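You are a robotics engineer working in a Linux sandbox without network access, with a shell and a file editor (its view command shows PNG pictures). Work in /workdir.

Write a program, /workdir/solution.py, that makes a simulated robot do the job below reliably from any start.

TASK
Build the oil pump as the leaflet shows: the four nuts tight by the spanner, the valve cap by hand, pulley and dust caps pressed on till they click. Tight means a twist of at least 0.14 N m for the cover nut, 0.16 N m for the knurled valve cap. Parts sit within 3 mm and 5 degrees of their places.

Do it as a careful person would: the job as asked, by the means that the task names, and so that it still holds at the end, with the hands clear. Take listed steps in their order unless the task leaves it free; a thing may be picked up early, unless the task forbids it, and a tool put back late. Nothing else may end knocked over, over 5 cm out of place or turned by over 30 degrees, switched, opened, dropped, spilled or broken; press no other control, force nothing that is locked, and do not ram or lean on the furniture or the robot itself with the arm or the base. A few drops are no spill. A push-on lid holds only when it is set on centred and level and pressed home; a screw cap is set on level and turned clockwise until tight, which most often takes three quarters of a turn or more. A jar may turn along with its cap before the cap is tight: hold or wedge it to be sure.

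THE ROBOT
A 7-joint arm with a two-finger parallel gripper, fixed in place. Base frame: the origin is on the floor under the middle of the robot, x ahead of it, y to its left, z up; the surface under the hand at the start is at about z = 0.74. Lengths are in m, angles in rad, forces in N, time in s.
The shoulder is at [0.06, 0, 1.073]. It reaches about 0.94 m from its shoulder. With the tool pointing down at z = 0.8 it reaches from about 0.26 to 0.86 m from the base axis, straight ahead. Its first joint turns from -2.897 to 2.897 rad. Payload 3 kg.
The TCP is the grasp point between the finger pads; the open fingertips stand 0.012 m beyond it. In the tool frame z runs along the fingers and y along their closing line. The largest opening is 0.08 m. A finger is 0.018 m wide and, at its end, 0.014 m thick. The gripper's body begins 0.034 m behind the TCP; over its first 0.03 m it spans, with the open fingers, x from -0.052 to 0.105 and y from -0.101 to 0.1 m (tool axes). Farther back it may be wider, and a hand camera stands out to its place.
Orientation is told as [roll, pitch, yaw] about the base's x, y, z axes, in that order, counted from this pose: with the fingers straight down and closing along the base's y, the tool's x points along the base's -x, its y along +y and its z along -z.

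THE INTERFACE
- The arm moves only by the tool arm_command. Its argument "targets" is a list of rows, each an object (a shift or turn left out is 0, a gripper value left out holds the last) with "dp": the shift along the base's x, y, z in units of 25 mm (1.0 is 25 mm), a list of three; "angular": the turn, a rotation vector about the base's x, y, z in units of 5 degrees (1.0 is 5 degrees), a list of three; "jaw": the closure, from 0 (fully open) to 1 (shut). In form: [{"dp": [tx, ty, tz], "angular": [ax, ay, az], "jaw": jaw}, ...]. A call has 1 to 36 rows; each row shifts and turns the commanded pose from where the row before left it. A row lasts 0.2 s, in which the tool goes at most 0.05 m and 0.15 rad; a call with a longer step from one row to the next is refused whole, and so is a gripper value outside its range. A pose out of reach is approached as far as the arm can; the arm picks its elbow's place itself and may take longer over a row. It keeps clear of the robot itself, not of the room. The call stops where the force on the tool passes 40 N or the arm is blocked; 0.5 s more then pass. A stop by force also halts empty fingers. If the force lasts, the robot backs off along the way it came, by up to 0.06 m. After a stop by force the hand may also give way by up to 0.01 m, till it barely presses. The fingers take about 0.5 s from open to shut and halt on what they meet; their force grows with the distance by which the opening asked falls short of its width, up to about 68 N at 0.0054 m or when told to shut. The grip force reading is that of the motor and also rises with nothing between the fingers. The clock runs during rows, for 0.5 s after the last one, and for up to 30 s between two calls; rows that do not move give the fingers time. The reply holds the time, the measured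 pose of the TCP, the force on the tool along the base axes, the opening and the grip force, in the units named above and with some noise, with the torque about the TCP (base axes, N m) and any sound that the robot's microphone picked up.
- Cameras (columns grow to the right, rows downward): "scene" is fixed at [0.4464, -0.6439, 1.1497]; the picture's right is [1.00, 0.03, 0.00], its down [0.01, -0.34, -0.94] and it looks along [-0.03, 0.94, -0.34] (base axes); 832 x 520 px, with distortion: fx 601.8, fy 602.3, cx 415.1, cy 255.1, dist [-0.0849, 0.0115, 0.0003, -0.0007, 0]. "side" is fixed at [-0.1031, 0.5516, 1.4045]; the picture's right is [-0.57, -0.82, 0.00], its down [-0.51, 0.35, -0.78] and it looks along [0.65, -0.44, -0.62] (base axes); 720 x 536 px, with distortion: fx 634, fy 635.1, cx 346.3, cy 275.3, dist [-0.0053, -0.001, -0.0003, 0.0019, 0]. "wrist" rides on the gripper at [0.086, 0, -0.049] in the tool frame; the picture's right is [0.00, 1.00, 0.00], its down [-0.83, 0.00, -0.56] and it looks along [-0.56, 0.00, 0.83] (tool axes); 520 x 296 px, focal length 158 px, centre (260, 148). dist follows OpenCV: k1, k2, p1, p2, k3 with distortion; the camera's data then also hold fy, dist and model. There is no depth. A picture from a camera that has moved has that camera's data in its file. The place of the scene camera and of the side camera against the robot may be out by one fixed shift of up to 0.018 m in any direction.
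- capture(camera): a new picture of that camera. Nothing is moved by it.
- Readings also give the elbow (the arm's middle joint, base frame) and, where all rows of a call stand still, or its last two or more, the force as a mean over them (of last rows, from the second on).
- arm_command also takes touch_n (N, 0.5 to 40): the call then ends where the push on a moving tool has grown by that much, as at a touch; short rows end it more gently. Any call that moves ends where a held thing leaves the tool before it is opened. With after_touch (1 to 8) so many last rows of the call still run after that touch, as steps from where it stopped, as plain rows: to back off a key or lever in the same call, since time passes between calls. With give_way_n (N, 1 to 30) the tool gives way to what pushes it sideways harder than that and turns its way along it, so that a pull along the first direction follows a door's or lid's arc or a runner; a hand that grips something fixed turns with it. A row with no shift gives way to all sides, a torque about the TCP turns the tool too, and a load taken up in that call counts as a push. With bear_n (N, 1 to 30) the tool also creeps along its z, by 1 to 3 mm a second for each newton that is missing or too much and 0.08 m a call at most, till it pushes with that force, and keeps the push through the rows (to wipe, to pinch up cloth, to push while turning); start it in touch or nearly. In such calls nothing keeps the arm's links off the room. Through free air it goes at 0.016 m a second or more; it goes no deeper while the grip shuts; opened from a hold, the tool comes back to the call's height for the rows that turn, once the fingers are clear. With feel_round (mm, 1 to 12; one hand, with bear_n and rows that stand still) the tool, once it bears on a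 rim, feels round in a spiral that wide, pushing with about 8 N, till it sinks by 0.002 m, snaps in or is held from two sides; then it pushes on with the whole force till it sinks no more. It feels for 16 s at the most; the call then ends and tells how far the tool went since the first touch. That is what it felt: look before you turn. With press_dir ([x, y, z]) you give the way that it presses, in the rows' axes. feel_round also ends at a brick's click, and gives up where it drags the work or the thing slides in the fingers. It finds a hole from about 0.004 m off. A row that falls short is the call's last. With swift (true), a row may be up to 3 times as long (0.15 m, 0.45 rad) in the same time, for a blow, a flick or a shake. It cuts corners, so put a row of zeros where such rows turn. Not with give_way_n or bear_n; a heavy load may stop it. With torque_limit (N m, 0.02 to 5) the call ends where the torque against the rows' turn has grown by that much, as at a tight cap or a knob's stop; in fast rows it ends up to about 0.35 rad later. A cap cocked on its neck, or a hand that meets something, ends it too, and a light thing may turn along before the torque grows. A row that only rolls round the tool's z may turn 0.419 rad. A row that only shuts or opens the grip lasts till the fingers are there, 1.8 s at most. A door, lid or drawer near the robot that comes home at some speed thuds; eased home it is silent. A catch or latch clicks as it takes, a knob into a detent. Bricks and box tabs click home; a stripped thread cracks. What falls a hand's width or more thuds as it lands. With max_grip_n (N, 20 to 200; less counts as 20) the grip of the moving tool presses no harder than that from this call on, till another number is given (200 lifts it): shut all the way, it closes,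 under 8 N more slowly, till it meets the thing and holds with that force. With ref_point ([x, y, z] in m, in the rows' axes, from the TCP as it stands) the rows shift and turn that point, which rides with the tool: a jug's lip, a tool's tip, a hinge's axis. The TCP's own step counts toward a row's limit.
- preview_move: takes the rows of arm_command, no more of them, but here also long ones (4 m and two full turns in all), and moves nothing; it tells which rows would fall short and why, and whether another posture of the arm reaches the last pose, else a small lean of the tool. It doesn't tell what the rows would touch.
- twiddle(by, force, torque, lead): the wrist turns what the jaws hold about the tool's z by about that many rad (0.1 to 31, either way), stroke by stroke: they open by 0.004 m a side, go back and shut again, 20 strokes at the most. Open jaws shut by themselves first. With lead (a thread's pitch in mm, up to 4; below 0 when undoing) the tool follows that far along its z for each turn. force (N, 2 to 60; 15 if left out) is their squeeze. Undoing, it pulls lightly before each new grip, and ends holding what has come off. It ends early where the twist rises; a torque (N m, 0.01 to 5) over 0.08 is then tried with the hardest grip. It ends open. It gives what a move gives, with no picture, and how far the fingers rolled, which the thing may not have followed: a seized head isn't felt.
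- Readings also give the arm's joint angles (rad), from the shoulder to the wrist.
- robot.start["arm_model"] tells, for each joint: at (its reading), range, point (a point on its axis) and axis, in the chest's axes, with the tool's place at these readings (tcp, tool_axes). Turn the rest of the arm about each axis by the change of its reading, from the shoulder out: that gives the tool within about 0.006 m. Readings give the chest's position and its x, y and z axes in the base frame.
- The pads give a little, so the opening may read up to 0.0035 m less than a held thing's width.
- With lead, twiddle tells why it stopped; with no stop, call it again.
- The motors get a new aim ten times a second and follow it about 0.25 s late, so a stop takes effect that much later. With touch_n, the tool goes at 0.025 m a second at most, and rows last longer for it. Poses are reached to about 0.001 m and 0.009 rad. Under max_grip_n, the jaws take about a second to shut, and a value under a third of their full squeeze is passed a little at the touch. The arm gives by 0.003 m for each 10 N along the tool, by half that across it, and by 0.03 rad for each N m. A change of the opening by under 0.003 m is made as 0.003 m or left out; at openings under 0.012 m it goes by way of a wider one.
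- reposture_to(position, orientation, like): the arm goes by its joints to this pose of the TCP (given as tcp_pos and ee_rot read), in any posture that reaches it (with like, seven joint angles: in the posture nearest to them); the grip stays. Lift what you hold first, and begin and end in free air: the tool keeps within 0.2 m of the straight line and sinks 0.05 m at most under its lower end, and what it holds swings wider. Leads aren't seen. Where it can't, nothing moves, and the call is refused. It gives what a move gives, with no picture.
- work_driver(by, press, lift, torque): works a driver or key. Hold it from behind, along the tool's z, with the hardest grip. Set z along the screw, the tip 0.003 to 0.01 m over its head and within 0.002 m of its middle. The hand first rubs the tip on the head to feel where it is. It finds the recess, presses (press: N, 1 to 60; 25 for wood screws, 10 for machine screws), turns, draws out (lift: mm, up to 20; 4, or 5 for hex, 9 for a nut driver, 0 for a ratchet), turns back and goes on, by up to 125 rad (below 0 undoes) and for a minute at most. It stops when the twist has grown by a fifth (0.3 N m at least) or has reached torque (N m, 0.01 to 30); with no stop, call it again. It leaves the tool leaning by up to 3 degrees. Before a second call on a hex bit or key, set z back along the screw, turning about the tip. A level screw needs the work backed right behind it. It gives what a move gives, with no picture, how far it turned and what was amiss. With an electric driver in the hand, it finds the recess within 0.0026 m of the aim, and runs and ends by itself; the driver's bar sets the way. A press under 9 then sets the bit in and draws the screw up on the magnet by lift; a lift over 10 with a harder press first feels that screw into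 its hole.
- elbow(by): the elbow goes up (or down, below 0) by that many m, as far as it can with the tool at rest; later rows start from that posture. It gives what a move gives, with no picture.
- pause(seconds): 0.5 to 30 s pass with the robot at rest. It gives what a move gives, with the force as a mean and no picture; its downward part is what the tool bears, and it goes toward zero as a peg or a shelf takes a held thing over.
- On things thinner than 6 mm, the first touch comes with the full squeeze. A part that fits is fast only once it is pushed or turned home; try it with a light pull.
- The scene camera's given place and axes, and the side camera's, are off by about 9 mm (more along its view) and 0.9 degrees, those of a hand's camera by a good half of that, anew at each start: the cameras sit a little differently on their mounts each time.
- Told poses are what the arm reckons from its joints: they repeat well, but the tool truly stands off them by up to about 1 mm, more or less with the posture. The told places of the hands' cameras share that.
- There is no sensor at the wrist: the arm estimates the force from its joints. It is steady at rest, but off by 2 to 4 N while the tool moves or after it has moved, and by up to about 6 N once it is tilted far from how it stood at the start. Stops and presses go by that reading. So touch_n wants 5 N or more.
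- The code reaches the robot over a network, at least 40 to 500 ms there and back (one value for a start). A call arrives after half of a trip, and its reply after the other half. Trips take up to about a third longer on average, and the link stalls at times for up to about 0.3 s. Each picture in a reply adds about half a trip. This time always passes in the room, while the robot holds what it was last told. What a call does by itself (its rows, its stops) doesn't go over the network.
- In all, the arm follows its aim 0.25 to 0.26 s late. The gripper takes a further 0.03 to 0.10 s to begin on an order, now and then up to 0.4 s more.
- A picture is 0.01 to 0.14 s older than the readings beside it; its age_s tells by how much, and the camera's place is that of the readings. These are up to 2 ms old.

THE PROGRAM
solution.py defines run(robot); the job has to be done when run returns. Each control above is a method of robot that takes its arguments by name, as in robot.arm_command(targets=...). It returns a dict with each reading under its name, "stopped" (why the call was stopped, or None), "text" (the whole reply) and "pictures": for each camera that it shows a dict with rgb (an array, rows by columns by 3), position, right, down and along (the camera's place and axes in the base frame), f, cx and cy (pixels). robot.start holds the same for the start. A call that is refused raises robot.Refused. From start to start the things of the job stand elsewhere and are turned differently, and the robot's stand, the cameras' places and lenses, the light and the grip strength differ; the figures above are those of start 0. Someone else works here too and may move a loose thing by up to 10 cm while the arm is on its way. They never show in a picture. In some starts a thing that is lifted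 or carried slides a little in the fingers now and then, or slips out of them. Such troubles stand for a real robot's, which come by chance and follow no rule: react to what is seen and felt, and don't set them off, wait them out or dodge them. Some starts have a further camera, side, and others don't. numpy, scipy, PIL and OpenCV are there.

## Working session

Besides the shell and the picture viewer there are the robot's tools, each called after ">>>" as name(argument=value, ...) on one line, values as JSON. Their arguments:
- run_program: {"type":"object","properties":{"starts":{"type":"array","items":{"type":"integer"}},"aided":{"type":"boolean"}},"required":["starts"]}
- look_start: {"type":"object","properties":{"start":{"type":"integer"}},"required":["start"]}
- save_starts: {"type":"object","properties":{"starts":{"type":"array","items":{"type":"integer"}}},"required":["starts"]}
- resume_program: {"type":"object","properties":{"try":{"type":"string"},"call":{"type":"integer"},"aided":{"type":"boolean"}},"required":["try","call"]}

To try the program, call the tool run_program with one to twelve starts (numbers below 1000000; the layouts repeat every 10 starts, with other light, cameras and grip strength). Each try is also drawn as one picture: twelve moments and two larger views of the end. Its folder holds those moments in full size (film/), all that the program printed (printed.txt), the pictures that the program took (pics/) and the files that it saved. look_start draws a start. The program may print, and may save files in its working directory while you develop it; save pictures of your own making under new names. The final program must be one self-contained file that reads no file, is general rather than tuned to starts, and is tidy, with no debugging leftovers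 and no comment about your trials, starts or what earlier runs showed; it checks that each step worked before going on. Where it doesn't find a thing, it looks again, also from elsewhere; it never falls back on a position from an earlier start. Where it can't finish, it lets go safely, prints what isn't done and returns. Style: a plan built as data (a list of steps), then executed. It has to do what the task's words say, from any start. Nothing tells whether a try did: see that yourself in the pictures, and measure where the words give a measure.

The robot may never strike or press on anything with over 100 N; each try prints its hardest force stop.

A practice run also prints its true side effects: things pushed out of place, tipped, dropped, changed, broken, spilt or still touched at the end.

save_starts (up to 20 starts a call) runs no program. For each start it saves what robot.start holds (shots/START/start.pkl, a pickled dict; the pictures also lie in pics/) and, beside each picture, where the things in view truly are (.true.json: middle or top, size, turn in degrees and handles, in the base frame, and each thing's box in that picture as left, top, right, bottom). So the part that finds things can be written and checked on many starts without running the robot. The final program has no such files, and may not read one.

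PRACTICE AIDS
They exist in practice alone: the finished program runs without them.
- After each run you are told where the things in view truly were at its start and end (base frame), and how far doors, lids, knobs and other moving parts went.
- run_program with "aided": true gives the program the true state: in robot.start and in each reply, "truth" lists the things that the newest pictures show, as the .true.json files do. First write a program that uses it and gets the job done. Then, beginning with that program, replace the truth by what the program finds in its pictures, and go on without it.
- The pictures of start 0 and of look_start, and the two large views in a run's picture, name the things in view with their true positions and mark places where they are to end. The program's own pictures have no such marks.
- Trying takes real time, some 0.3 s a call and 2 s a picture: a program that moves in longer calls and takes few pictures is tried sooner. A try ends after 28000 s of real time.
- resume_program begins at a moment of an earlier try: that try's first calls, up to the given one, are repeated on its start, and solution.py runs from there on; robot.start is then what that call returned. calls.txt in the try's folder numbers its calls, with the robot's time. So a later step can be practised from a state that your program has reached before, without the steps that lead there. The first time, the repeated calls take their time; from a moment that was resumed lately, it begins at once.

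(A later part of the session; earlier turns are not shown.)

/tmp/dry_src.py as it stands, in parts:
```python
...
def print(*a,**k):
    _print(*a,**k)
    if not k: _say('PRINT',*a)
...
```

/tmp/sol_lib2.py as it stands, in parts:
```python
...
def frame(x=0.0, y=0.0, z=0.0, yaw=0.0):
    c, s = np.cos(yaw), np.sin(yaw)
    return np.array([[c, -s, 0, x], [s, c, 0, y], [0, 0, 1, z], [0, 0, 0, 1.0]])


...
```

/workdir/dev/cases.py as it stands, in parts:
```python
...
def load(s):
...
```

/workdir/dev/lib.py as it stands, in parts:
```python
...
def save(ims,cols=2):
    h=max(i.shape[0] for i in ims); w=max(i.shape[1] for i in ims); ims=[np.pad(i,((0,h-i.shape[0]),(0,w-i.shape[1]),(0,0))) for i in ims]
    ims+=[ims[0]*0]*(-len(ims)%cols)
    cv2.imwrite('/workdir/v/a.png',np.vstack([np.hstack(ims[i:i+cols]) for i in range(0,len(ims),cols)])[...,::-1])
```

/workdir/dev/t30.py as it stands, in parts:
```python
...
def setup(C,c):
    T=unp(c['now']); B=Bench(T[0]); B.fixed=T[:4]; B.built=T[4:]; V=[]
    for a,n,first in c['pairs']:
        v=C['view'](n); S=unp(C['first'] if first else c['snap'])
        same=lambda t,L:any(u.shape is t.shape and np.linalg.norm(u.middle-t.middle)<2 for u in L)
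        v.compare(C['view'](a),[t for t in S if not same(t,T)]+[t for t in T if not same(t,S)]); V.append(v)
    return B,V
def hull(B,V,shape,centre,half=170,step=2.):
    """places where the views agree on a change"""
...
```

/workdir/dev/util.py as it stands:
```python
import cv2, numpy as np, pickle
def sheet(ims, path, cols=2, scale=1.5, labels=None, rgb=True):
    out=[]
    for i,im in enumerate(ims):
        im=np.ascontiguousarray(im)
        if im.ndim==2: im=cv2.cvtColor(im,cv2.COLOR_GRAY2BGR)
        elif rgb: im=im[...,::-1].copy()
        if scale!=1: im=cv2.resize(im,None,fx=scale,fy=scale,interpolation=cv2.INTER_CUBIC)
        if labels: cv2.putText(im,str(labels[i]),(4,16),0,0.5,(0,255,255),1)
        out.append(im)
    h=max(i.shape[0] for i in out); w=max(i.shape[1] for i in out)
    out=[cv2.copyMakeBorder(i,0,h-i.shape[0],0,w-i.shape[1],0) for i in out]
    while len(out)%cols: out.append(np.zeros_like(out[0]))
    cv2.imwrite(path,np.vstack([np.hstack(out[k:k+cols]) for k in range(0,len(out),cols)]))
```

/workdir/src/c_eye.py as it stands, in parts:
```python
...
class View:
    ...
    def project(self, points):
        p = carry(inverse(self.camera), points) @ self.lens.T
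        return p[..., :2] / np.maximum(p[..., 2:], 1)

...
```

```bash
cd /workdir; cat src/h_job.py src/i_plan.py
```

```text
# ---------------------------------------------------------------- building

NUT_PITCH, CAP_PITCH = 1.25, 1.5
NUT_TORQUE, CAP_TORQUE = 0.7, 0.5   # N m as the arm reads them, its own friction included
JAW_HEIGHT = 80.0


def jaw_path(lead=0.0):
    """Poses of the open jaw against a nut: one tip lands just past a corner, then the jaw swings on."""
    tip = [frame(x, y, 0, rad(degrees)) @ frame(-10.4, -6.75) for x, y, degrees in (
        (-12, 8.2, -14), (lead - 2.8, 8.2, -14), (lead - 2.8, 5.5, -14), (lead - 2.8, 5.5, -1), (0.5, 5.8, -1))]
    return tip + [frame(-1)]


class Builder(Worker):
    """Carries out the steps of the plan. Each can be begun again after a trouble."""

    def __init__(self, robot, plan):
        super().__init__(robot, plan)
        self.astray = None          # a part that has left the fingers and has not been seen since
        self.spanner_rest = None

    def built_at(self, step, shape):
        place = self.bench.on_pump(*step.place)
        return next((thing for thing in self.bench.built if thing.shape is shape and apart(thing.pose, place) < 5), None)

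    def goal_of(self, step):
        """Where a part is let go; the second gear is turned so that its teeth fall between the first's."""
        goal = self.bench.on_pump(*step.place, step.release)
        if step.shape is SHORT_GEAR:
            mate = next(thing for thing in self.bench.built if thing.shape is LONG_GEAR)
            goal = goal @ frame(yaw=rad(15) - yaw_of(inverse(goal) @ mate.pose))
        return goal

    def hemmed_in(self):
        """The loose parts that will be out of the hand's reach once the pump has grown."""
        later, found = Bench(self.bench.pump), []
        later.fixed = self.bench.fixed
        for step in self.plan:
            if step.seat:
                found += [thing for thing in self.bench.loose if thing.shape is step.shape and thing not in found
                          and apart(thing.pose, later.pump.pose) < 130
                          and not sound_grasp(later, thing, step, later.on_pump(*step.place, step.release))]
                later.built.append(Thing(step.shape, later.on_pump(*step.place, step.seat)))
        return found

    def clear_pump(self, step):
        for _ in range(8):
            things = self.hemmed_in()
            if not things:
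                return
            views = self.visit(things[0])
            if views:
                self.set_free(things[0], views)

    def fetch(self, step, goal):
        """Takes up the step's part by a grasp that suits a goal; returns the goal as it is to be turned."""
        for _ in range(4):
            thing, views = self.find(step.shape)
            choice = sound_grasp(self.bench, thing, step, goal)
            if choice:
                self.take(thing, views, choice[0])
                return choice[1]
            self.set_free(thing, views)
        raise Trouble(f'there is no good hold on the {step.shape.name}')

    def bring(self, step):
        """Fetches the step's part and holds it just over its place; returns the hand's pose for letting go."""
        goal, over = self.fetch(step, self.goal_of(step)), frame(z=step.entry - step.release + 4)
        self.move(frame(z=8) @ over @ goal @ inverse(self.hold))
        self.check_hold()
        self.arm.settle(over @ goal @ inverse(self.hold))
        return goal @ inverse(self.hold)

    def lower(self, goal, slack=1.5, step=2.5):
        """Lowers the hand to a goal, feeling round for the hole wherever the part catches."""
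        arm, depth = self.arm, goal[2, 3]
        for _ in range(5):
            if arm.go(goal, step=step, touch_n=6, loaded=True) or arm.height < depth + slack:
                return True
            caught = arm.height
            arm.bear(8, rest=3, feel_round=2)
            if arm.height < depth + slack or arm.height > caught - 1:
                break
            goal = at_height(arm.aim, depth)
        return arm.height < depth + slack

    def mesh(self, goal):
        """Turns a gear that sits on the other's teeth to and fro till it drops."""
        for degrees in (5, -10, 15, -20, 25, -30):
            self.arm.go(frame(z=1) @ self.arm.aim, frame(z=1) @ self.arm.aim @ frame(yaw=rad(degrees)), loaded=True)
            if self.arm.go(at_height(self.arm.aim, goal[2, 3]), step=2.5, touch_n=6, loaded=True):
                break
            if self.arm.height < goal[2, 3] + 1.5:
                break
        return self.arm.height < goal[2, 3] + 1.5

    def seated(self, step, thing):
        """Looks twice at a step's place. Tells whether the part is in its seat, or else fits it where it has stuck."""
        seat, others = self.bench.on_pump(*step.place, step.seat), self.bench.besides(thing)
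        height = max(seat[2, 3] + thing.shape.height, BENCH + step.entry) + 40
        views = [self.look_at(seat, height, back) for back in (86, 25)]
        thing.pose, thing.askew = frame(*seat[:3, 3], yaw_of(thing.pose)), False
        refit(views, thing, others, up=2, spins=4)
        if thing.score > 0.45 and apart(thing.pose, seat) < 2.5 and thing.pose[2, 3] < seat[2, 3] + 3:
            thing.pose[:3, 3] = seat[:3, 3]
            return True
        thing.askew = True
        guesses = [Thing(thing.shape, frame(*seat[:2, 3], BENCH + z, yaw_of(thing.pose))) for z in span(step.seat, step.entry, 2)]
        seen = best_fit(views, guesses, leeway(thing), others)
        thing.pose, thing.score = seen.pose, seen.score
        return False

    def leave_in_place(self, step):
        self.astray = self.let_go()
        if not self.seated(step, self.astray):
            raise Trouble(f'the {step.shape.name} is not in its place')
        self.bench.built.append(self.astray)
        self.astray = None

    def set_in(self, step):
        if self.built_at(step, step.shape):
            return
        goal = self.bring(step)
        if not self.lower(goal) and not (step.shape is SHORT_GEAR and self.mesh(goal)):
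            raise Trouble(f'the {step.shape.name} does not go in')
        self.leave_in_place(step)

    def press_on(self, step):
        if self.built_at(step, step.shape):
            return
        goal = self.bring(step)
        self.lower(goal, slack=step.entry - step.release - 3, step=1.5)
        for force in (10, 15, 20, 25, 30):
            if not self.clicked():
                self.arm.bear(force)
        if not self.clicked():
            raise Trouble(f'the {step.shape.name} did not click')
        self.leave_in_place(step)

    def clicked(self):
        return any('snap' in sound or 'click' in sound for sound in self.arm.sounds)

    def start_thread(self, step, pitch):
        """Sets a part on its thread, gives it a first short turn and tries it with a light pull."""
        arm, goal, angle = self.arm, self.bring(step), rad(step.twist)
        drop = pitch * angle / (2 * np.pi)
        for feel in (0, 2, 3):
            arm.go(frame(z=-3) @ goal, step=1.2, touch_n=6, loaded=True)
            if feel or arm.height > goal[2, 3] + 2.5:
                arm.bear(8, rest=3, feel_round=feel or 2)
            axis = frame(*(arm.pose @ self.hold)[:3, 3])
            arm.go(axis @ frame(z=-drop, yaw=-angle) @ inverse(axis) @ arm.pose, loaded=True)
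            on = arm.pose
            if not arm.go(frame(z=6) @ on, step=1, touch_n=6, loaded=True) and arm.height < on[2, 3] + 2:
                arm.go(on, loaded=True)
                thing = self.let_go()
                thing.pose = frame(*self.bench.on_pump(*step.place, step.release - drop)[:3, 3], yaw_of(thing.pose))
                self.bench.built.append(thing)
                return thing
            arm.settle(frame(z=step.entry - step.release + 4) @ goal)
        raise Trouble(f'the {step.shape.name} does not take the thread')

    def window(self, axis, thing):
        """The widest range of turns, from high to low, in which the open hand has room on an upright axis."""
        middle = bearing(axis) + np.pi / 4
        yaws = middle + rad(np.arange(150, -151, -3))
        free = self.bench.room([frame(*axis[:3, 3], yaw) for yaw in yaws], hand_points(GRIPS[thing.shape].opening), thing) > 1.8
        ends = np.flatnonzero(np.diff(np.r_[0, free, 0])).reshape(-1, 2)
        if not len(ends):
            raise Trouble('the fingers have no room to turn')
        first, last = max(ends, key=lambda run: min(run[1] - run[0], 80) - abs(run.mean() - 50) / 100)
        return yaws[first], yaws[last - 1]

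    def wind(self, thing, heights, depth, pitch, period, force, **options):
        """Turns a part clockwise stroke by stroke down to a depth; tells whether it was stopped before."""
        arm, grip = self.arm, GRIPS[thing.shape]
        axes = [frame(*thing.pose[:2, 3], BENCH + height) for height in heights]
        windows = [(*self.window(frame(z=-pitch / 2) @ axis, thing), axis) for axis in axes]
        high, low, axis = max(windows, key=lambda window: (window[0] - window[1]) // rad(70))
        yaw, lead = yaw_of(thing.pose) + np.pi / 2, pitch / (2 * np.pi)
        for stroke in range(60):
            start = high - (high - yaw) % period
            sweep = np.clip((thing.pose[2, 3] - BENCH - depth) / lead, 0, min(start - low, np.pi))
            pose = frame(*axis[:3, 3], start)
            if stroke == 0:
                self.move(frame(z=22) @ pose, grip.opening)
                arm.settle(frame(z=10) @ pose, 0.5)
                arm.go(pose, step=4, touch_n=7)
            else:
                arm.go(pose, width=grip.opening, turn=0.4)
            if arm.stopped:
                raise Trouble(f'the fingers met something at the {thing.shape.name}')
            arm.go(width=0, max_grip_n=force, loaded=True)
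            if arm.width < grip.width - 3.2:
                self.bench.built.remove(thing)
                self.astray = thing
                raise Trouble(f'the {thing.shape.name} is not on its thread')
            arm.go(pose @ frame(z=-lead * sweep, yaw=-sweep), loaded=True, **options)
            yaw = yaw_of(arm.pose) if arm.stopped else start - sweep
            thing.pose = frame(*thing.pose[:3, 3] - [0, 0, lead * ((start - yaw + 0.1) % (2 * np.pi) - 0.1)], yaw - np.pi / 2)
            if arm.stopped or thing.pose[2, 3] < BENCH + depth + 0.005:
                break
        stopped = arm.stopped
        arm.go(width=grip.opening, rest=1)
        arm.rise(20)
        return bool(stopped)

    def run_down(self, step):
        """Runs a nut down its stud by hand, short of the cover."""
        nut = self.built_at(step, NUT) or self.start_thread(step, NUT_PITCH)
        self.wind(nut, (89.5, 93.8), step.seat, NUT_PITCH, rad(60), 20, turn=0.4)
        if not self.seated(step, nut):
            raise Trouble('the nut has not gone down')

    def screw_cap(self, step):
        """Turns the valve cap by hand till it is tight."""
        cap = self.built_at(step, VALVE_CAP) or self.start_thread(step, CAP_PITCH)
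        tight = self.wind(cap, (63.0,), step.seat - CAP_PITCH, CAP_PITCH, 1e-6, 200, turn=0.12, torque_limit=CAP_TORQUE)
        if not tight or cap.pose[2, 3] > BENCH + step.seat + CAP_PITCH / 4 or not self.seated(step, cap):
            raise Trouble('the valve cap did not come tight')

    def take_spanner(self, step=None):
        if self.spanner_rest is None:
            self.spanner_rest = self.find(SPANNER)[0].pose.copy()
        if not self.held:
            self.fetch(Step('take the spanner', None, SPANNER, period=360), self.spanner_rest)

    def with_jaw(self, jaw):
        """The hand's pose that puts the spanner's open jaw at a pose."""
        return jaw @ inverse(JAW) @ inverse(self.hold)

    def sight_nut(self, nut):
        """Looks past the spanner at how a nut is turned."""
        view = self.look_at(nut.pose, nut.pose[2, 3] + 55, 75, 35)
        guesses = [Thing(NUT, nut.pose @ frame(yaw=rad(degrees))) for degrees in range(0, 60, 10)]
        seen = best_fit([view], guesses, (0.5, 0.5, 0.5, 0, 0, 0.2), self.bench.besides(nut))
        if seen.score > 0.5:
            nut.pose = frame(*nut.pose[:3, 3], yaw_of(seen.pose))
        return seen

    def choose_corner(self, nut):
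        """The corner of a nut from which the spanner can go on and turn farthest, and how far."""
        points, best = self.outline(self.arm.width), (0, None, 0)
        x, y, _ = carry(inverse(self.hold @ JAW), points).T
        points = points[(x < 9) | (np.hypot(x, y) > 15)]
        sweeps = rad(np.arange(0, 271, 6))
        for k in range(6):
            corner = frame(*nut.pose[:2, 3], BENCH + JAW_HEIGHT, yaw_of(nut.pose) + rad(30 + 60 * k))
            on = self.bench.effort([self.with_jaw(corner @ pose) for pose in jaw_path()], points, nut)
            round_ = [self.bench.effort([self.with_jaw(corner @ frame(yaw=-sweep) @ frame(back)) for sweep in sweeps], points, nut)
                      for back in (-1, -16)]
            free = np.cumprod(np.maximum(*round_) < 4).sum()
            if on.max() < 4 and free > best[0]:
                best = free, corner, sweeps[free - 1]
        if best[0] < 6:
            raise Trouble('the spanner has no room at the nut')
        return best[1:]

    def twist_on(self, nut):
        """The torque with which a nut holds against the clockwise turn."""
        lever = (self.arm.pose[:3, 3] - nut.pose[:3, 3]) / 1000
        return self.arm.torque[2] + np.cross(lever, self.arm.force)[2]

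    def fit_spanner(self, nut, lead):
        """Slides the open jaw onto a nut; returns where it sits and how far it can turn."""
        self.sight_nut(nut)
        corner, room = self.choose_corner(nut)
        first, *path = [corner @ pose for pose in jaw_path(lead)]
        self.move(frame(z=20) @ self.with_jaw(first))
        self.check_hold()
        if abs(self.hold[0, 3]) > 16 or tilt_of(self.hold) > rad(15):
            raise Trouble('the spanner has slid too far in the fingers')
        self.arm.settle(self.with_jaw(first), 0.8)
        for jaw in path:
            self.arm.go(self.with_jaw(jaw), step=2.5, turn=0.04, rest=2, loaded=True)
            if np.linalg.norm(self.arm.force) > 9:
                self.arm.go(self.with_jaw(first), step=3, loaded=True)
                self.arm.rise(20)
                return corner, 0
        return corner, room

    def tighten(self, step):
        arm, nut = self.arm, self.built_at(step, NUT)
        leads = [0.0, 0.5, -0.5]
        self.take_spanner()
        for _ in range(14):
            corner, room = self.fit_spanner(nut, leads[0])
            if not room:
                leads.append(leads.pop(0))
                continue
            twists = [0.0, 0.0]
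            for sweep in np.arange(rad(6), room + 0.01, rad(6)):
                arm.go(self.with_jaw(corner @ frame(yaw=-sweep) @ frame(-1)), turn=0.06, rest=2, loaded=True)
                twists.append(self.twist_on(nut))
                if np.mean(twists[-3:]) > NUT_TORQUE:
                    break
            eased = corner @ frame(yaw=rad(5) - sweep)
            nut.pose = frame(*nut.pose[:3, 3], yaw_of(eased) - rad(30))
            arm.go(self.with_jaw(eased @ frame(-1)), turn=0.05, loaded=True)
            arm.go(self.with_jaw(eased @ frame(-16)), step=3)
            arm.rise(20)
            if np.mean(twists[-3:]) > NUT_TORQUE:
                return
        raise Trouble('the nut does not come tight')

    def return_spanner(self, step=None):
        self.take_spanner()
        spanner = self.set_down(self.spanner_rest)
        spanner.pose, spanner.askew = self.spanner_rest.copy(), False
        if not self.visit(spanner):
            raise Trouble('the spanner is not in its place')

    def recover(self, step):
        """Gets the hand empty and clear after a trouble, and looks for what it has lost."""
        if self.held and self.arm.width < self.arm.least_width:
            self.astray = self.release()
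        if self.held:
            return self.return_spanner() if self.held.shape is SPANNER else self.put_down()
        self.arm.rise(25)
        thing, self.astray = self.astray, None
        if thing is None:
            return None
        place = thing.pose
        if thing.shape is step.shape and step.seat and apart(place, self.bench.on_pump(*step.place)) < 20:
            if self.seated(step, thing) and (step.action is Builder.set_in or self.clicked()):
                return self.bench.built.append(thing)
            if thing.score > 0.7:
                thing.askew = True
                return self.bench.loose.append(thing)
        return self.search(place)

    def stand_clear(self):
        """Leaves whatever is in the hand on the bench and lifts the hand away."""
        for _ in range(2):
            try:
                if self.held and self.arm.width >= self.arm.least_width:
                    self.return_spanner() if self.held.shape is SPANNER else self.put_down()
            except (Trouble, self.robot.Refused) as trouble:
                print(trouble)
        self.arm.least_width = -np.inf
        self.arm.go(at_height(self.arm.aim, BENCH + 220), within_reach(at_height(self.arm.aim, BENCH + 220)))


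# ---------------------------------------------------------------- the plan

PLAN = [
    Step('look round', Builder.look_round),
    Step('move parts out of the corners of the pump', Builder.clear_pump),
    *[Step('set in a bush', Builder.set_in, BUSH, (x, 0), 22, 40, 31) for x in (-15, 15)],
    *[Step('set in a dowel', Builder.set_in, DOWEL, (x, 0), 28, 40, 28) for x in (-42, 42)],
    Step('set on the chamber', Builder.set_in, CHAMBER, (0, 0), 40, 83, 40, period=180),
    Step('set in the long gear', Builder.set_in, LONG_GEAR, (-15, 0), 27, 62, 27),
    Step('set in the short gear', Builder.set_in, SHORT_GEAR, (15, 0), 27, 62, 27, period=30),
    Step('lay on the gasket', Builder.set_in, GASKET, (0, 0), 60, 105, 64.5, period=180),
    Step('set on the cover', Builder.set_in, COVER, (0, 0), 62, 105, 62, period=360),
    *[Step('run down a nut', Builder.run_down, NUT, stud, 74.3, 83, 81.2, twist=45) for stud in STUDS],
    Step('take the spanner', Builder.take_spanner, SPANNER),
    *[Step('tighten a nut', Builder.tighten, place=stud) for stud in STUDS],
    Step('put the spanner back', Builder.return_spanner),
    Step('set in the piston', Builder.set_in, PISTON, VALVE, 20, 53, 45.5),
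    Step('set in the spring', Builder.set_in, SPRING, VALVE, 36, 53, 40),
    Step('screw on the valve cap', Builder.screw_cap, VALVE_CAP, VALVE, 46, 59, 50.5, twist=45),
    Step('set in the shaft seal', Builder.set_in, SEAL, (-15, 0), 78, 105, 80),
    Step('press on the pulley', Builder.press_on, PULLEY, (-15, 0), 90, 105, 90),
    *[Step('press on a dust cap', Builder.press_on, DUST_CAP, port, 29, 38, 29) for port in PORTS],
]
TRIES = 4


def carry_out(builder, step):
    """Tries a step till it is done, and tells whether it is."""
    builder.arm.sounds.clear()
    for attempt in range(TRIES):
        try:
            if attempt:
                builder.recover(step)
            step.action(builder, step)
            return True
        except (Trouble, builder.robot.Refused) as trouble:
            print(f'{step.name}: {trouble}')
    return False


def run(robot):
    builder = Builder(robot, PLAN)
    for number, step in enumerate(PLAN):
        if not carry_out(builder, step):
            print('not done:', ', '.join(step.name for step in PLAN[number:][:1]))
            break
    else:
        print('the pump is built')
    builder.stand_clear()
```

```bash
cd /workdir; cat dev/rec.py dev/inject.py dev/cases.py dev/t30.py
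```

```text
# ---- dev recorder
cv2.setNumThreads(1)
import resource as _rs, pickle as _pk, time as _tm, traceback as _tb, sys as _sys
_T0=_tm.time(); _RESUME=None; _UNTIL=999
_dbg=open('dbg.txt','w',buffering=1)
def _say(*a): print(f'[{_rec.n} t{_rec.t:.0f}]',*a,file=_dbg)
_print=print
def print(*a,**k):
    _print(*a,**k)
    if not k: _say('PRINT',*a)
class _Rec:
    def __init__(s, robot):
        s._r=robot; s.start=robot.start; s.Refused=robot.Refused; s.f=open('rec.pkl','wb'); s.add(('start',{},s._slim(robot.start))); s.n=0; s.t=0; s.truth=[]
    def add(s,x): _pk.dump(x,s.f); s.f.flush()
    def _slim(s,r):
        d={k:v for k,v in r.items() if k not in('pictures','arm_model')}
        p=(r.get('pictures') or {}).get('wrist')
        if p: d['png']=cv2.imencode('.png',p['rgb'])[1]; d['lens']={k:p[k] for k in('f','cx','cy')}
        return d
    def __getattr__(s,name):
        f=getattr(s._r,name)
        def g(**k):
            r=f(**k); s.add((name,k,s._slim(r))); s.n+=1; s.t=r.get('t',s.t)
            if name=='capture': s.truth=r.get('truth') or []
            if r.get('stopped') or r.get('heard') or any(q.startswith('out of') for q in r):
                _say('   stop:',(r.get('stopped') or '').replace('the force on the tool changed by as much as was asked','touch').split('; the comm')[0][:150],r.get('heard') or '',[q for q in r if q.startswith('out of')] or '','z%.1f'%(r['tcp_pos'][2]*1000-740),r['contact_force'],'w%.1f'%(r['gripper_width']*1000))
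            return r
        return g
def _f(T):
    w=Rotation.from_matrix((frame(yaw=-yaw_of(T))@T)[:3,:3]).as_rotvec(degrees=True)
    return f'({T[0,3]:.1f},{T[1,3]:.1f},{T[2,3]:.1f}|{np.degrees(yaw_of(T)):.1f}'+(f'|{w[0]:.1f},{w[1]:.1f})' if abs(w).max()>.2 else ')')
def _true(t):
    L=[u for u in _rec.truth if t.shape.name.split()[0] in u['name'] and t.shape.name.split()[-1] in u['name']]
    if not L: return ''
    u=min(L,key=lambda u:np.linalg.norm(np.array(u['centre'])*1000-t.middle))
    return f"true-seen {(np.array(u['centre'])*1000-t.middle).round(1).tolist()} dyaw {np.degrees(wrap(rad(u['yaw'])-yaw_of(t.pose),t.shape.period or 1e-9)):.1f} tilt {u['tilt']}"
def _wrap(cls,name,after):
    f=getattr(cls,name)
    def g(s,*a,**k):
        r=None
        try:
            r=f(s,*a,**k); return r
        finally:
            try: after(s,r,*a,**k)
            except Exception as e: _say('dbg',name,repr(e))
    setattr(cls,name,g)
_P=lambda s,T:_f(inverse(s.bench.pump.pose)@T)
_SH={v.name:v for v in list(globals().values()) if isinstance(v,Shape)}
class _Pk(_pk.Pickler):
    def persistent_id(s,o):
        if isinstance(o,Shape): return o.name
    def reducer_override(s,o):
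        return NotImplemented
def _plain(o):
    if isinstance(o,Thing): return ('Thing',o.shape.name,o.pose,o.score,o.askew)
    if isinstance(o,list): return [_plain(x) for x in o]
    return o
def _unplain(o):
    if isinstance(o,tuple) and o and isinstance(o[0],str) and o[0]=='Thing': return Thing(_SH[o[1]],*o[2:])
    if isinstance(o,list): return [_unplain(x) for x in o]
    return o
def _state(b):
    return dict(mount=b.eye.mount,white=b.eye.white,aim=b.arm.aim,bench={k:_plain(v) for k,v in vars(b.bench).items()},
                own={k:_plain(v) for k,v in vars(b).items() if k not in('robot','arm','eye','bench','plan')})
_carry=carry_out; _k=[0]
def carry_out(b,step):
    k=_k[0]; _k[0]+=1
    if _RESUME:
        S=_pk.load(open(_RESUME,'rb'))
        if k<S['k']: return True
        if k==S['k']:
            b.eye.mount=S['mount']; b.eye.white=S['white']; b.arm.aim=S['aim']; b.bench=Bench(None); _rec.n=S['n']
            for q,v in S['bench'].items(): setattr(b.bench,q,_unplain(v))
            b.bench.pump=b.bench.fixed[0]
            for q,v in S['own'].items(): setattr(b,q,_unplain(v))
    if k>=_UNTIL: raise SystemExit
    if b.bench: _pk.dump(dict(_state(b),k=k,n=_rec.n),open(f'state_{k}.pkl','wb'))
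    _say(f'== {k} {step.name} {step.place} cpu {_tm.process_time():.0f} real {_tm.time()-_T0:.0f}')
    return _carry(b,step)
_run=run
def run(robot):
    global _rec
    _rec=_Rec(robot); t0=_tm.time()
    try: _run(_rec)
    except SystemExit: pass
    except Exception: print(_tb.format_exc()[-700:])
    finally: _say('end real',round(_tm.time()-t0),'MB',_rs.getrusage(0).ru_maxrss//1000)
_wrap(Worker,'look_round',lambda s,r,*a:_say('pump',_f(s.bench.pump.pose),'mount',(s.eye.mount-MOUNT)[:3,3].round(1),'missing',[q.name for q in s.missing()],'worst',min((round(t.score,2),t.shape.name) for t in s.bench.loose),'askew',[t.shape.name for t in s.bench.loose if t.askew]))
_wrap(Worker,'search',lambda s,r,*a:_say('searched',_P(s,a[0]),'missing',[(q.name,_truths(s,q)) for q in s.missing()],'last',s.bench.loose and (s.bench.loose[-1].shape.name,_P(s,s.bench.loose[-1].pose),round(s.bench.loose[-1].score,2)),f'cpu {_tm.process_time():.0f}'))
def _truths(s,q):
    return [(carry(inverse(s.bench.pump.pose),np.array(u['centre'])*1000).round().tolist(),u['tilt']) for u in _rec.truth if q.name.split()[0] in u['name'] and q.name.split()[-1] in u['name']]
_wrap(Worker,'visit',lambda s,r,t:_say('visit',t.shape.name,len(r),_P(s,t.pose),f'{t.score:.2f}',_true(t)))
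_wrap(Worker,'take',lambda s,r,t,*a:_say('took',_P(s,t.pose),f'{t.score:.2f}',_true(t),'hand',_P(s,s.arm.pose),'hold',_f(s.hold),f'w{s.arm.width:.1f}'))
def _truehand(s,t):
    L=[u for u in _rec.truth if t.shape.name.split()[0] in u['name'] and t.shape.name.split()[-1] in u['name']]
    if not L: return ''
    u=min(L,key=lambda u:np.linalg.norm(np.array(u['centre'])*1000-t.middle)); e=Thing(t.shape,s.arm.pose@s.hold)
    return f"TRUE in hand {(s.arm.pose[:3,:3].T@(np.array(u['centre'])*1000-e.middle)).round(1).tolist()} dyaw {np.degrees(wrap(rad(u['yaw'])-yaw_of(e.pose),t.shape.period or 1e-9)):.1f} tilt {u['tilt']}"
def _hs(s,r):
    e=Thing(r.shape,s.arm.pose@s.hold); R=s.arm.pose[:3,:3].T
    _say('hold seen',(R@(r.middle-e.middle)).round(1).tolist(),np.degrees(R@turn_between(e.pose,r.pose)).round(1).tolist(),f'{r.score:.2f}',_truehand(s,r),f'w{s.arm.width:.1f}',_f(s.hold) if r.shape is SPANNER else '')
_wrap(Worker,'check_hold',_hs)
_wrap(Builder,'sight_nut',lambda s,r,*a:_say('nut',_P(s,r.pose),f'{r.score:.2f}',_true(r)))
_wrap(Builder,'lower',lambda s,r,*a,**k:_say('lowered',r,_P(s,s.arm.pose@s.hold),s.arm.force))
_wrap(Builder,'seated',lambda s,r,st,t:_say('seated',r,_P(s,t.pose),f'{t.score:.2f}',_true(t)))
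_wrap(Builder,'window',lambda s,r,*a:_say('window',np.degrees(np.array(r)-yaw_of(s.bench.pump.pose)).round()))
_wrap(Builder,'wind',lambda s,r,*a,**k:_say('wound',r))
_wrap(Builder,'choose_corner',lambda s,r,*a:_say('corner',_P(s,r[0]),np.degrees(r[1]).round(),_true(a[0])))
_wrap(Builder,'twist_on',lambda s,r,*a:_dbg.write(f'{r:.2f} '))

_sg=sound_grasp
def sound_grasp(b,t,st,goal):
    r=_sg(b,t,st,goal); I=inverse(b.pump.pose)
    if b.loose: _say('grasp',r and (_f(I@t.pose@r[0])+' -> '+_f(I@r[1]@r[0])))
    return r
_wrap(Worker,'put_down',lambda s,r,*a:_say('put down',_P(s,s.bench.loose[-1].pose),'hand',_P(s,s.arm.pose)))
_wrap(Builder,'fit_spanner',lambda s,r,*a:_say('SPANNER ON' if r[1] else 'SPANNER JAM'))
import os as _os
_START=int(''.join(c for c in _os.getcwd().split('start')[-1] if c.isdigit()) or 0) if 'start' in _os.getcwd() else -1

# ---- dev: drops made on purpose, to try the recovery (starts from 500 on)
if _START>=500:
    _rng=np.random.default_rng(_START); _todo=[None]; TRIES=3
    _SKIP={12,13,14,16,17,18,19}
    _c2=carry_out
    def carry_out(b,step):
        k=_k[0]
        if k in _SKIP: _k[0]+=1; return True
        _todo[0]=k if step.shape and k!=15 or k==20 else None
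        if k==15: _c2(b,step); b.move(b.bench.on_pump(0,60,120,180 if abs(wrist(b.bench.on_pump(0,60,120,180)))<2.5 else 90)); return True
        ok=_c2(b,step)
        if not ok:
            _say('FAILED',k,step.name); print('FAILED',k)
            try: b.recover(step)
            except Trouble: pass
        return True
    _mv=Worker.move
    def move(s,goal,width=None):
        if s.held and _todo[0] is not None:
            _todo[0]=None; real=s.arm.robot
            class R:
                Refused=real.Refused
                def arm_command(q,targets,**k):
                    i=int(_rng.integers(1,len(targets))); rows=[dict(r) for r in targets[:i+2]]; rows[i]['jaw']=max(0,1-(s.arm.width+8)/80)
                    r=real.arm_command(targets=rows,**k); h=r.get('heard')
                    r=real.arm_command(targets=[{'jaw':1.0}]); r['stopped']='the held thing left the tool'
                    _say('INJECTED drop of',s.held.shape.name,'row',i,'of',len(targets),h); return r
            s.arm.robot=R()
            try: return _mv(s,goal,width)
            finally: s.arm.robot=real
        return _mv(s,goal,width)
    Worker.move=move
from lib import *
SH['blob']=SH['big blob']=None
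def unp(L): return [unplain(o) for o in L if SH[o[1]] is not None]
def load(s):
    run=f'runs/048_start{s}'; p=f'/workdir/dev/cache_{s}.pkl'
    C=pickle.load(open(run+'/cases.pkl','rb'))
    if not os.path.exists(p):
        L=log_of(run); P={}
        for i,(name,k,r) in enumerate(L):
            if 'tcp_pos' in r: last=r
            if name=='capture': P[i]=(r['png'],r['lens'],hand_of(last),last['gripper_width']*1000)
        pickle.dump(P,open(p,'wb'))
    P=pickle.load(open(p,'rb')); eye=Eye(C['mount'],C['white'])
    C['view']=lambda n:View(eye,dict(P[n][1],rgb=cv2.imdecode(P[n][0],1)),P[n][2],P[n][3])
    return C
if __name__=='__main__':
    import collections; R=collections.defaultdict(list)
    for s in range(600,610):
        C=load(s); I=inverse(unp(C['first'])[0].pose)
        for j,c in enumerate(C['cases']):
            p=carry(I,c['guess']).round().astype(int); u=c['truth']
            R[c['shape']].append(f"{s%10}.{j}:{p[0]},{p[1]},{p[2]}/{u['tilt'] if u else '?' if c['close'] else 'X'}")
    for k,v in R.items(): print(k,len(v),' '.join(v))
from cases import *
def setup(C,c):
    T=unp(c['now']); B=Bench(T[0]); B.fixed=T[:4]; B.built=T[4:]; V=[]
    for a,n,first in c['pairs']:
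        v=C['view'](n); S=unp(C['first'] if first else c['snap'])
        same=lambda t,L:any(u.shape is t.shape and np.linalg.norm(u.middle-t.middle)<2 for u in L)
        v.compare(C['view'](a),[t for t in S if not same(t,T)]+[t for t in T if not same(t,S)]); V.append(v)
    return B,V
def hull(B,V,shape,centre,half=170,step=2.):
    """places where the views agree on a change"""
    xs=np.arange(-half,half+1,step); P=carry(centre,grid(xs,xs,[0])); found=[]
    r=min(shape.radius,shape.height/2,12) if not shape.flat else 12
    for z in np.arange(4,112,4):
        P[:,2]=BENCH+z; S=W=0
        for v in V:
            uv=v.project(P).reshape(len(xs),len(xs),2).astype(np.float32); d=P-v.camera[:3,3]
            w=(np.maximum(1-(d[:,0]**2+d[:,1]**2)/d[:,2]**2/3,0)).reshape(len(xs),-1)*cv2.remap(v.clear,uv[...,0],uv[...,1],0)
            S=S+w*cv2.remap(v.change,uv[...,0],uv[...,1],1); W=W+w
        found.append(cv2.GaussianBlur(S/(W+.3),(0,0),max(r,5)/step/1.7))
    F=np.array(found); k,i,j=np.unravel_index(F.argmax(),F.shape)
    return carry(centre,[xs[j],xs[i],0])*[1,1,0]+[0,0,BENCH+4+4*k],F.max()
if __name__=='__main__':
  for s in range(600,610):
    C=load(s); out=[]
    for j,c in enumerate(C['cases']):
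        if not c['truth'] or c['guess'][2]<700: continue
        B,V=setup(C,c); sh=SH[c['shape']]; t0=time.time()
        p,sc=hull(B,V,sh,frame(*(c['guess'][:2]+c['place'][:2,3])/2)); e=p-c['guess']
        out.append(f"{j}:{sh.name[:4]} {np.hypot(*e[:2]):.0f},{e[2]:.0f} {sc:.2f}")
    print(s,' | '.join(out),round(time.time()-t0,1))
```

```bash
cd /workdir; cat dev/collect.py; cat dev/lib.py; cat dev/t29.py; cd dev; time python3 t30.py
```

```text
# ---- dev: collects pictures of parts dropped on purpose
_rng=np.random.default_rng(_START); _K=[2,6,7,9,11,11,2,8,11,4][_START%10]; _area=[]; _first={}
_sv=Worker.survey
def survey(s,centre,hx,hy,spacing=140):
    if hx<400 or _area: return _sv(s,centre,hx,hy,spacing)
    cols=span(spacing/2-hx,hx-spacing/2,spacing); out=[]
    for k,y in enumerate(span(hy-40,100-hy,100)):
        for x in cols[::(-1)**k]:
            out.append(s.look_from(at_height(centre,BENCH+137)@frame(x,y,0,np.pi/2))); _area.append((_rec.n,s.arm.pose))
    return out
Worker.survey=survey
def _again(b,pose):
    b.move(pose)
    if np.linalg.norm(b.arm.pose[:3,3]-pose[:3,3])>.8: b.arm.trust_reading(); b.arm.go(frame(z=6)@pose,pose,rest=1)
    b.look(); return _rec.n
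def _snap(b): return _plain([Thing(t.shape,t.pose.copy(),t.score,t.askew) for t in b.bench.besides()])
def _mine(sh): return [u for u in _rec.truth if sh.name.split()[0] in u['name'] and sh.name.split()[-1] in u['name']]
_c2=carry_out; _cases=[]
def carry_out(b,step):
    k=_k[0]
    if k<_K:
        ok=_c2(b,step)
        if k==0: _first['snap']=_snap(b)
        return True
    _k[0]+=1
    if not step.shape: return True
    _say('==',k,step.name)
    try:
        refs=[]
        for x,y in ((-60,45),(70,45),(70,-60),(-60,-60)):
            b.look_from(b.bench.on_pump(x,y+86,137,90)); refs.append((_rec.n,b.arm.pose))
        snap=_snap(b)
        if step.shape is SPANNER:
            b.take_spanner(); goal=b.bench.on_pump(0,0,100,180 if abs(wrist(b.bench.on_pump(0,0,100,180)))<2.3 else 90)@frame(40,60)
        else:
            g=b.bench.on_pump(*step.place,step.release); g=b.fetch(step,g); goal=frame(z=12+step.entry-step.release)@g@inverse(b.hold)
        real=b.arm.robot
        class R:
            Refused=real.Refused
            def arm_command(q,targets,**kk):
                i=int(_rng.integers(1,len(targets))); rows=[dict(r) for r in targets[:i+1]]; rows[i-1]['jaw']=max(0,1-(b.arm.width+8)/80)
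                r=real.arm_command(targets=rows,**kk); r=real.arm_command(targets=[{'jaw':0.6,'dp':[0,0,0],'angular':[0,0,0]}]); r['gripper_width']=0.0; r['stopped']='the held thing left the tool'; return r
        b.arm.robot=R()
        try: b.move(goal)
        except Trouble: pass
        finally: b.arm.robot=real
        t=b.release(); place=t.pose.copy(); b.arm.go(at_height(b.arm.aim,max(b.arm.height+25,BENCH+140)))
        pairs=[(n,_again(b,p),0) for n,p in refs]
        def where():
            L=[u for u in _mine(t.shape) if all(np.linalg.norm(np.array(u['centre'])*1000-o.middle)>6 for o in b.bench.besides() if o.shape is t.shape)]
            return L[0] if L else None
        u=where(); c=np.array(u['centre'])*1000 if u else place[:3,3]
        for n,p in sorted(_area,key=lambda a:np.linalg.norm(carry(a[1],[-50,0,0])[:2]-c[:2]))[:4]: pairs.append((n,_again(b,p),1))
        u=where(); close=[]; top=None
        if u: c=np.array(u['centre'])*1000; top=u['foot_top_z'][1]*1000
        else:
            old=list(b.bench.loose); b.bench.take_stock(_views[-8:],frame(*c[:2],BENCH,yaw_of(b.bench.pump.pose)),130,130,[t.shape])
            new=[o for o in b.bench.loose if o not in old]; b.bench.loose=old
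            if new: c=new[0].middle; top=new[0].top
        now=_snap(b)
        if top and c[2]>700:
            r=max(t.shape.radius,t.shape.height/2) if not u else np.hypot(*u['size'][:2])*500
            b.bench.fixed.append(Thing(_SH['blob'],frame(*c[:2],top-20)) if r<30 else Thing(_SH['big blob'],frame(*c[:2],top-20)))
            for spot in ((50,45),(50,-45),(70,0),(95,0)):
                b.look_at(frame(*c),top+max(45,2*t.shape.radius-50),*spot); close.append(_rec.n)
            u=where() or u
            if u and t.shape is not SPANNER: b.bench.fixed.append(Thing(t.shape,frame(*np.array(u['centre'])*1000)@frame(z=-t.shape.height/2)))
        _cases.append(dict(k=k,shape=t.shape.name,place=place,snap=snap,now=now,pairs=pairs,close=close,truth=u,guess=c))
        _pk.dump(dict(cases=_cases,first=_first['snap'],mount=b.eye.mount,white=b.eye.white),open('cases.pkl','wb'))
        _say('case',t.shape.name,_P(b,place),carry(inverse(b.bench.pump.pose),c).round(),u and u['tilt'])
    except Trouble as e:
        _say('skipped',e)
        if b.held:
            try: b.recover(step)
            except Trouble: pass
    return True
_views=[]; _lk=Worker.look
def look(s):
    v=_lk(s); _views.append(v); del _views[:-8]; return v
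Worker.look=look
_SH['blob']=Shape('blob',[rod(14,0,20)],[ring(14,20)],[('grey',ring(5,20))]); _SH['big blob']=Shape('big blob',[rod(45,0,20)],[ring(45,20)],[('grey',ring(5,20))])

import sys,glob,pickle,time,json; sys.path.insert(0,'/workdir/dev')
_src=''.join(open(f).read() for f in sorted(glob.glob('/workdir/src/*.py')))
import os,types; _p=f'/tmp/sol_lib{os.getpid()%4}.py'; open(_p,'w').write(_src); exec(compile(_src,_p,'exec')); cv2.setNumThreads(1)
from util import sheet
np.set_printoptions(precision=2,suppress=True,linewidth=200)
def hand_of(r):
    T=np.eye(4); T[:3,:3]=Rotation.from_euler('xyz',r['ee_rot']).as_matrix(); T[:3,3]=np.array(r['tcp_pos'])*1000; return T
def show(view,things,sc=2,crop=None,others=()):
    im=view.picture.copy(); im=cv2.resize(im,None,fx=sc,fy=sc,interpolation=cv2.INTER_CUBIC)
    for t in things:
        P,uv,_=view.edges(t,others)
        for q in (uv+.5)*sc-.5: cv2.circle(im,(int(q[0]*16),int(q[1]*16)),12,(255,0,255),-1,cv2.LINE_AA,4)
    if crop:
        c=((view.project(carry(things[0].pose,[0,0,things[0].shape.height*.7]))+.5)*sc).astype(int)
        im=cv2.getRectSubPix(im,(crop,crop),(float(c[0]),float(c[1])))
    return im
def fmt(T): return f'({T[0,3]:.1f},{T[1,3]:.1f},{T[2,3]:.1f},{np.degrees(yaw_of(T)):.1f})'
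NAMES={'bronze bush':'BUSH','dowel pin':'DOWEL','shaft seal':'SEAL','gear chamber':'CHAMBER','copper gasket':'GASKET','pump cover':'COVER','long-shaft gear':'LONG_GEAR','short-shaft gear':'SHORT_GEAR','valve piston':'PISTON','valve spring':'SPRING','cover nut':'NUT','valve cap':'VALVE_CAP','pulley':'PULLEY','dust cap':'DUST_CAP','spanner':'SPANNER'}
def shape_of(n):
    for k,v in NAMES.items():
        if k in n: return globals()[v]
def log_of(run):
    f=open(run+'/rec.pkl','rb'); L=[]
    try:
        while 1: L.append(pickle.load(f))
    except Exception: pass
    return L[0] if isinstance(L[0],list) else L
def views_of(run,eye,first=0,last_call=10**9):
    L=log_of(run)[:last_call+1]; out=[]
    for i,(name,k,r) in enumerate(L):
        if 'tcp_pos' in r: last=r
        if 'png' in r and i>=first and name=='capture':
            v=View(eye,dict(r['lens'],rgb=cv2.imdecode(r['png'],1)),hand_of(last),last['gripper_width']*1000); v.truth=r.get('truth') or []; v.call=i; v.t=last['t']; out.append(v)
    return out
def survey_of(s):
    run=f'runs/031_start{s}'; P,M,n=pickle.load(open(run+'/cal.pkl','rb')); eye=Eye(M)
    V=views_of(run,eye); T=[]
    for v in V:
        for t in v.truth:
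            if not any(t['name']==u['name'] and np.allclose(t['centre'],u['centre'],atol=.003) for u in T): T.append(t)
    return Thing(PUMP,P),eye,[v for v in V if v.call<n],[v for v in V if v.call>=n],T
def thing_of(t):
    sh=shape_of(t['name'])
    if sh is None: return None
    c=np.array(t['centre'])*1000; z=t['foot_top_z'][0]*1000
    if t['tilt']>170: z=t['foot_top_z'][0]*1000
    return Thing(sh,frame(c[0],c[1],z,rad(t['yaw'])))
SH={v.name:v for v in list(globals().values()) if isinstance(v,Shape)}
def world_of(s):
    L,M,W=pickle.load(open(f'/workdir/dev/worlds/world{s}.pkl','rb')); T=[Thing(SH[n],p) for n,p in L]
    b=Builder.__new__(Builder); b.bench=Bench(T[0]); b.bench.fixed=T[:4]; b.bench.loose=T[4:]; b.held=None; b.eye=Eye(M,W); b.plan=PLAN
    return b
def unplain(o):
    if isinstance(o,tuple) and o and isinstance(o[0],str) and o[0]=='Thing': return Thing(SH[o[1]],*o[2:])
    if isinstance(o,list): return [unplain(x) for x in o]
    return o
def state_of(run,k,first=0,last=10**9):
    S=pickle.load(open(f'runs/{run}/state_{k}.pkl','rb')); b=Builder.__new__(Builder); b.eye=Eye(S['mount'],S['white']); b.bench=Bench(None)
    for q,v in S['bench'].items(): setattr(b.bench,q,unplain(v))
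    b.bench.pump=b.bench.fixed[0]; b.plan=PLAN
    for q,v in S['own'].items(): setattr(b,q,unplain(v))
    L=log_of('runs/'+run); n0=min(pickle.load(open(f,'rb'))['n'] for f in glob.glob(f'runs/{run}/state_*.pkl')) if L[0][2]['t']>0 else 0
    return b,{v.call+n0:v for v in views_of('runs/'+run,b.eye,first-n0,last-n0)}
def save(ims,cols=2):
    h=max(i.shape[0] for i in ims); w=max(i.shape[1] for i in ims); ims=[np.pad(i,((0,h-i.shape[0]),(0,w-i.shape[1]),(0,0))) for i in ims]
    ims+=[ims[0]*0]*(-len(ims)%cols)
    cv2.imwrite('/workdir/v/a.png',np.vstack([np.hstack(ims[i:i+cols]) for i in range(0,len(ims),cols)])[...,::-1])
from cases import *
def change(v,a,z=15):
    H=lambda w:w.lens@(inverse(w.camera)@frame(z=BENCH+z))[:3,[0,1,3]]
    W=H(a)@np.linalg.inv(H(v)); size=v.rgb.shape[1::-1]
    r,c=(cv2.warpPerspective(s,W,size,flags=cv2.INTER_LINEAR|cv2.WARP_INVERSE_MAP) for s in (a.rgb,a.clear))
    c=c*v.clear
    new,old=(np.log(cv2.GaussianBlur(i,(0,0),.6)+.02) for i in (v.rgb,r))
    new-=np.median((new-old)[c>0][::7],0)
    k=np.ones((3,3),np.uint8)
    lo,hi=(old+f(old,k))/2 if 0 else (old+cv2.erode(old,k))/2 ,(old+cv2.dilate(old,k))/2 if 0 else None
    return new,old,c
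def change2(v,a,z=15):
    H=lambda w:w.lens@(inverse(w.camera)@frame(z=BENCH+z))[:3,[0,1,3]]
    W=H(a)@np.linalg.inv(H(v)); size=v.rgb.shape[1::-1]
    r,c=(cv2.warpPerspective(s,W,size,flags=cv2.INTER_LINEAR|cv2.WARP_INVERSE_MAP) for s in (a.rgb,a.clear))
    c=c*v.clear
    new,old=(np.log(cv2.GaussianBlur(i,(0,0),.6)+.02) for i in (v.rgb,r))
    d=new-old; d-=np.median(d[c>0][::7],0)
    k=np.ones((3,3),np.uint8); slack=(cv2.dilate(old,k)-cv2.erode(old,k)).max(-1)
    light=d.mean(-1); hue=np.linalg.norm(d-light[...,None],axis=-1)
    x=np.maximum(light,0)/.25+np.maximum(-light,0)/.7+hue/.15
    return np.clip(x/(1+slack*1.2)/2,0,1)*c,light,hue
if __name__=='__main__':
    ims=[]
    for s,j in [(606,3),(609,1),(601,6),(602,8),(600,5),(604,6),(609,9),(602,2)]:
        C=load(s); c=C['cases'][j]; P=c['guess']
        prs=sorted([(C['view'](n),a) for a,n,_ in c['pairs'][:4]],key=lambda p:np.linalg.norm(p[0].project(P)-[260,100]))[:2]
        for v,a in prs:
            x,l,h=change2(v,C['view'](a)); q=tuple(float(u) for u in v.project(P))
            for im in (v.picture,np.dstack([(x*255).astype(np.uint8)]*3)): ims.append(cv2.resize(cv2.getRectSubPix(im,(64,64),q),None,fx=3,fy=3,interpolation=cv2.INTER_CUBIC))
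    save(ims,8)Traceback (most recent call last):
  File "/workdir/dev/t30.py", line 24, in <module>
    C=load(s); out=[]
  File "/workdir/dev/cases.py", line 6, in load
    C=pickle.load(open(run+'/cases.pkl','rb'))
                  ~~~~^^^^^^^^^^^^^^^^^^^^^^^
FileNotFoundError: [Errno 2] No such file or directory: 'runs/048_start600/cases.pkl'

real	0m0.376s
user	0m0.532s
sys	0m0.043s
```

```bash
cd /workdir; cat > dev/t31.py <<'E'
from t30 import *
ims=[]
for s,j in [(600,1),(601,6),(603,4),(605,3),(607,5),(609,2)]:
    C=load(s); c=C['cases'][j]; B,V=setup(C,c); sh=SH[c['shape']]
    p,sc=hull(B,V,sh,frame(*(c['guess'][:2]+c['place'][:2,3])/2))
    print(s,j,sh.name,(p-c['guess']).round(),sc)
    v=min(V,key=lambda v:np.linalg.norm(v.project(p)-[260,110]))
    for im in (v.picture.copy(),np.dstack([(v.change*v.clear*255).astype(np.uint8)]*3).copy()):
        cv2.circle(im,tuple(v.project(p).astype(int)),12,(255,0,0)); cv2.circle(im,tuple(v.project(c['guess']).astype(int)),12,(0,255,0)); ims.append(im)
save(ims,4)
E
time python3 dev/t31.py
```

```text
600 1 bush [-1.  0. -5.] 0.890846628084727
601 6 nut [ 1. -1.  0.] 0.8041718203237394
603 4 nut [-90.  89.  29.] 0.737884913288586
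605 3 nut [-97. -48. -11.] 0.7664410175908187
607 5 nut [-78. -95. -83.] 0.7484659180030862
609 2 chamber [-15.  37. -17.] 0.9073875864776515
real	0m4.258s
user	0m4.212s
sys	0m0.225s
```

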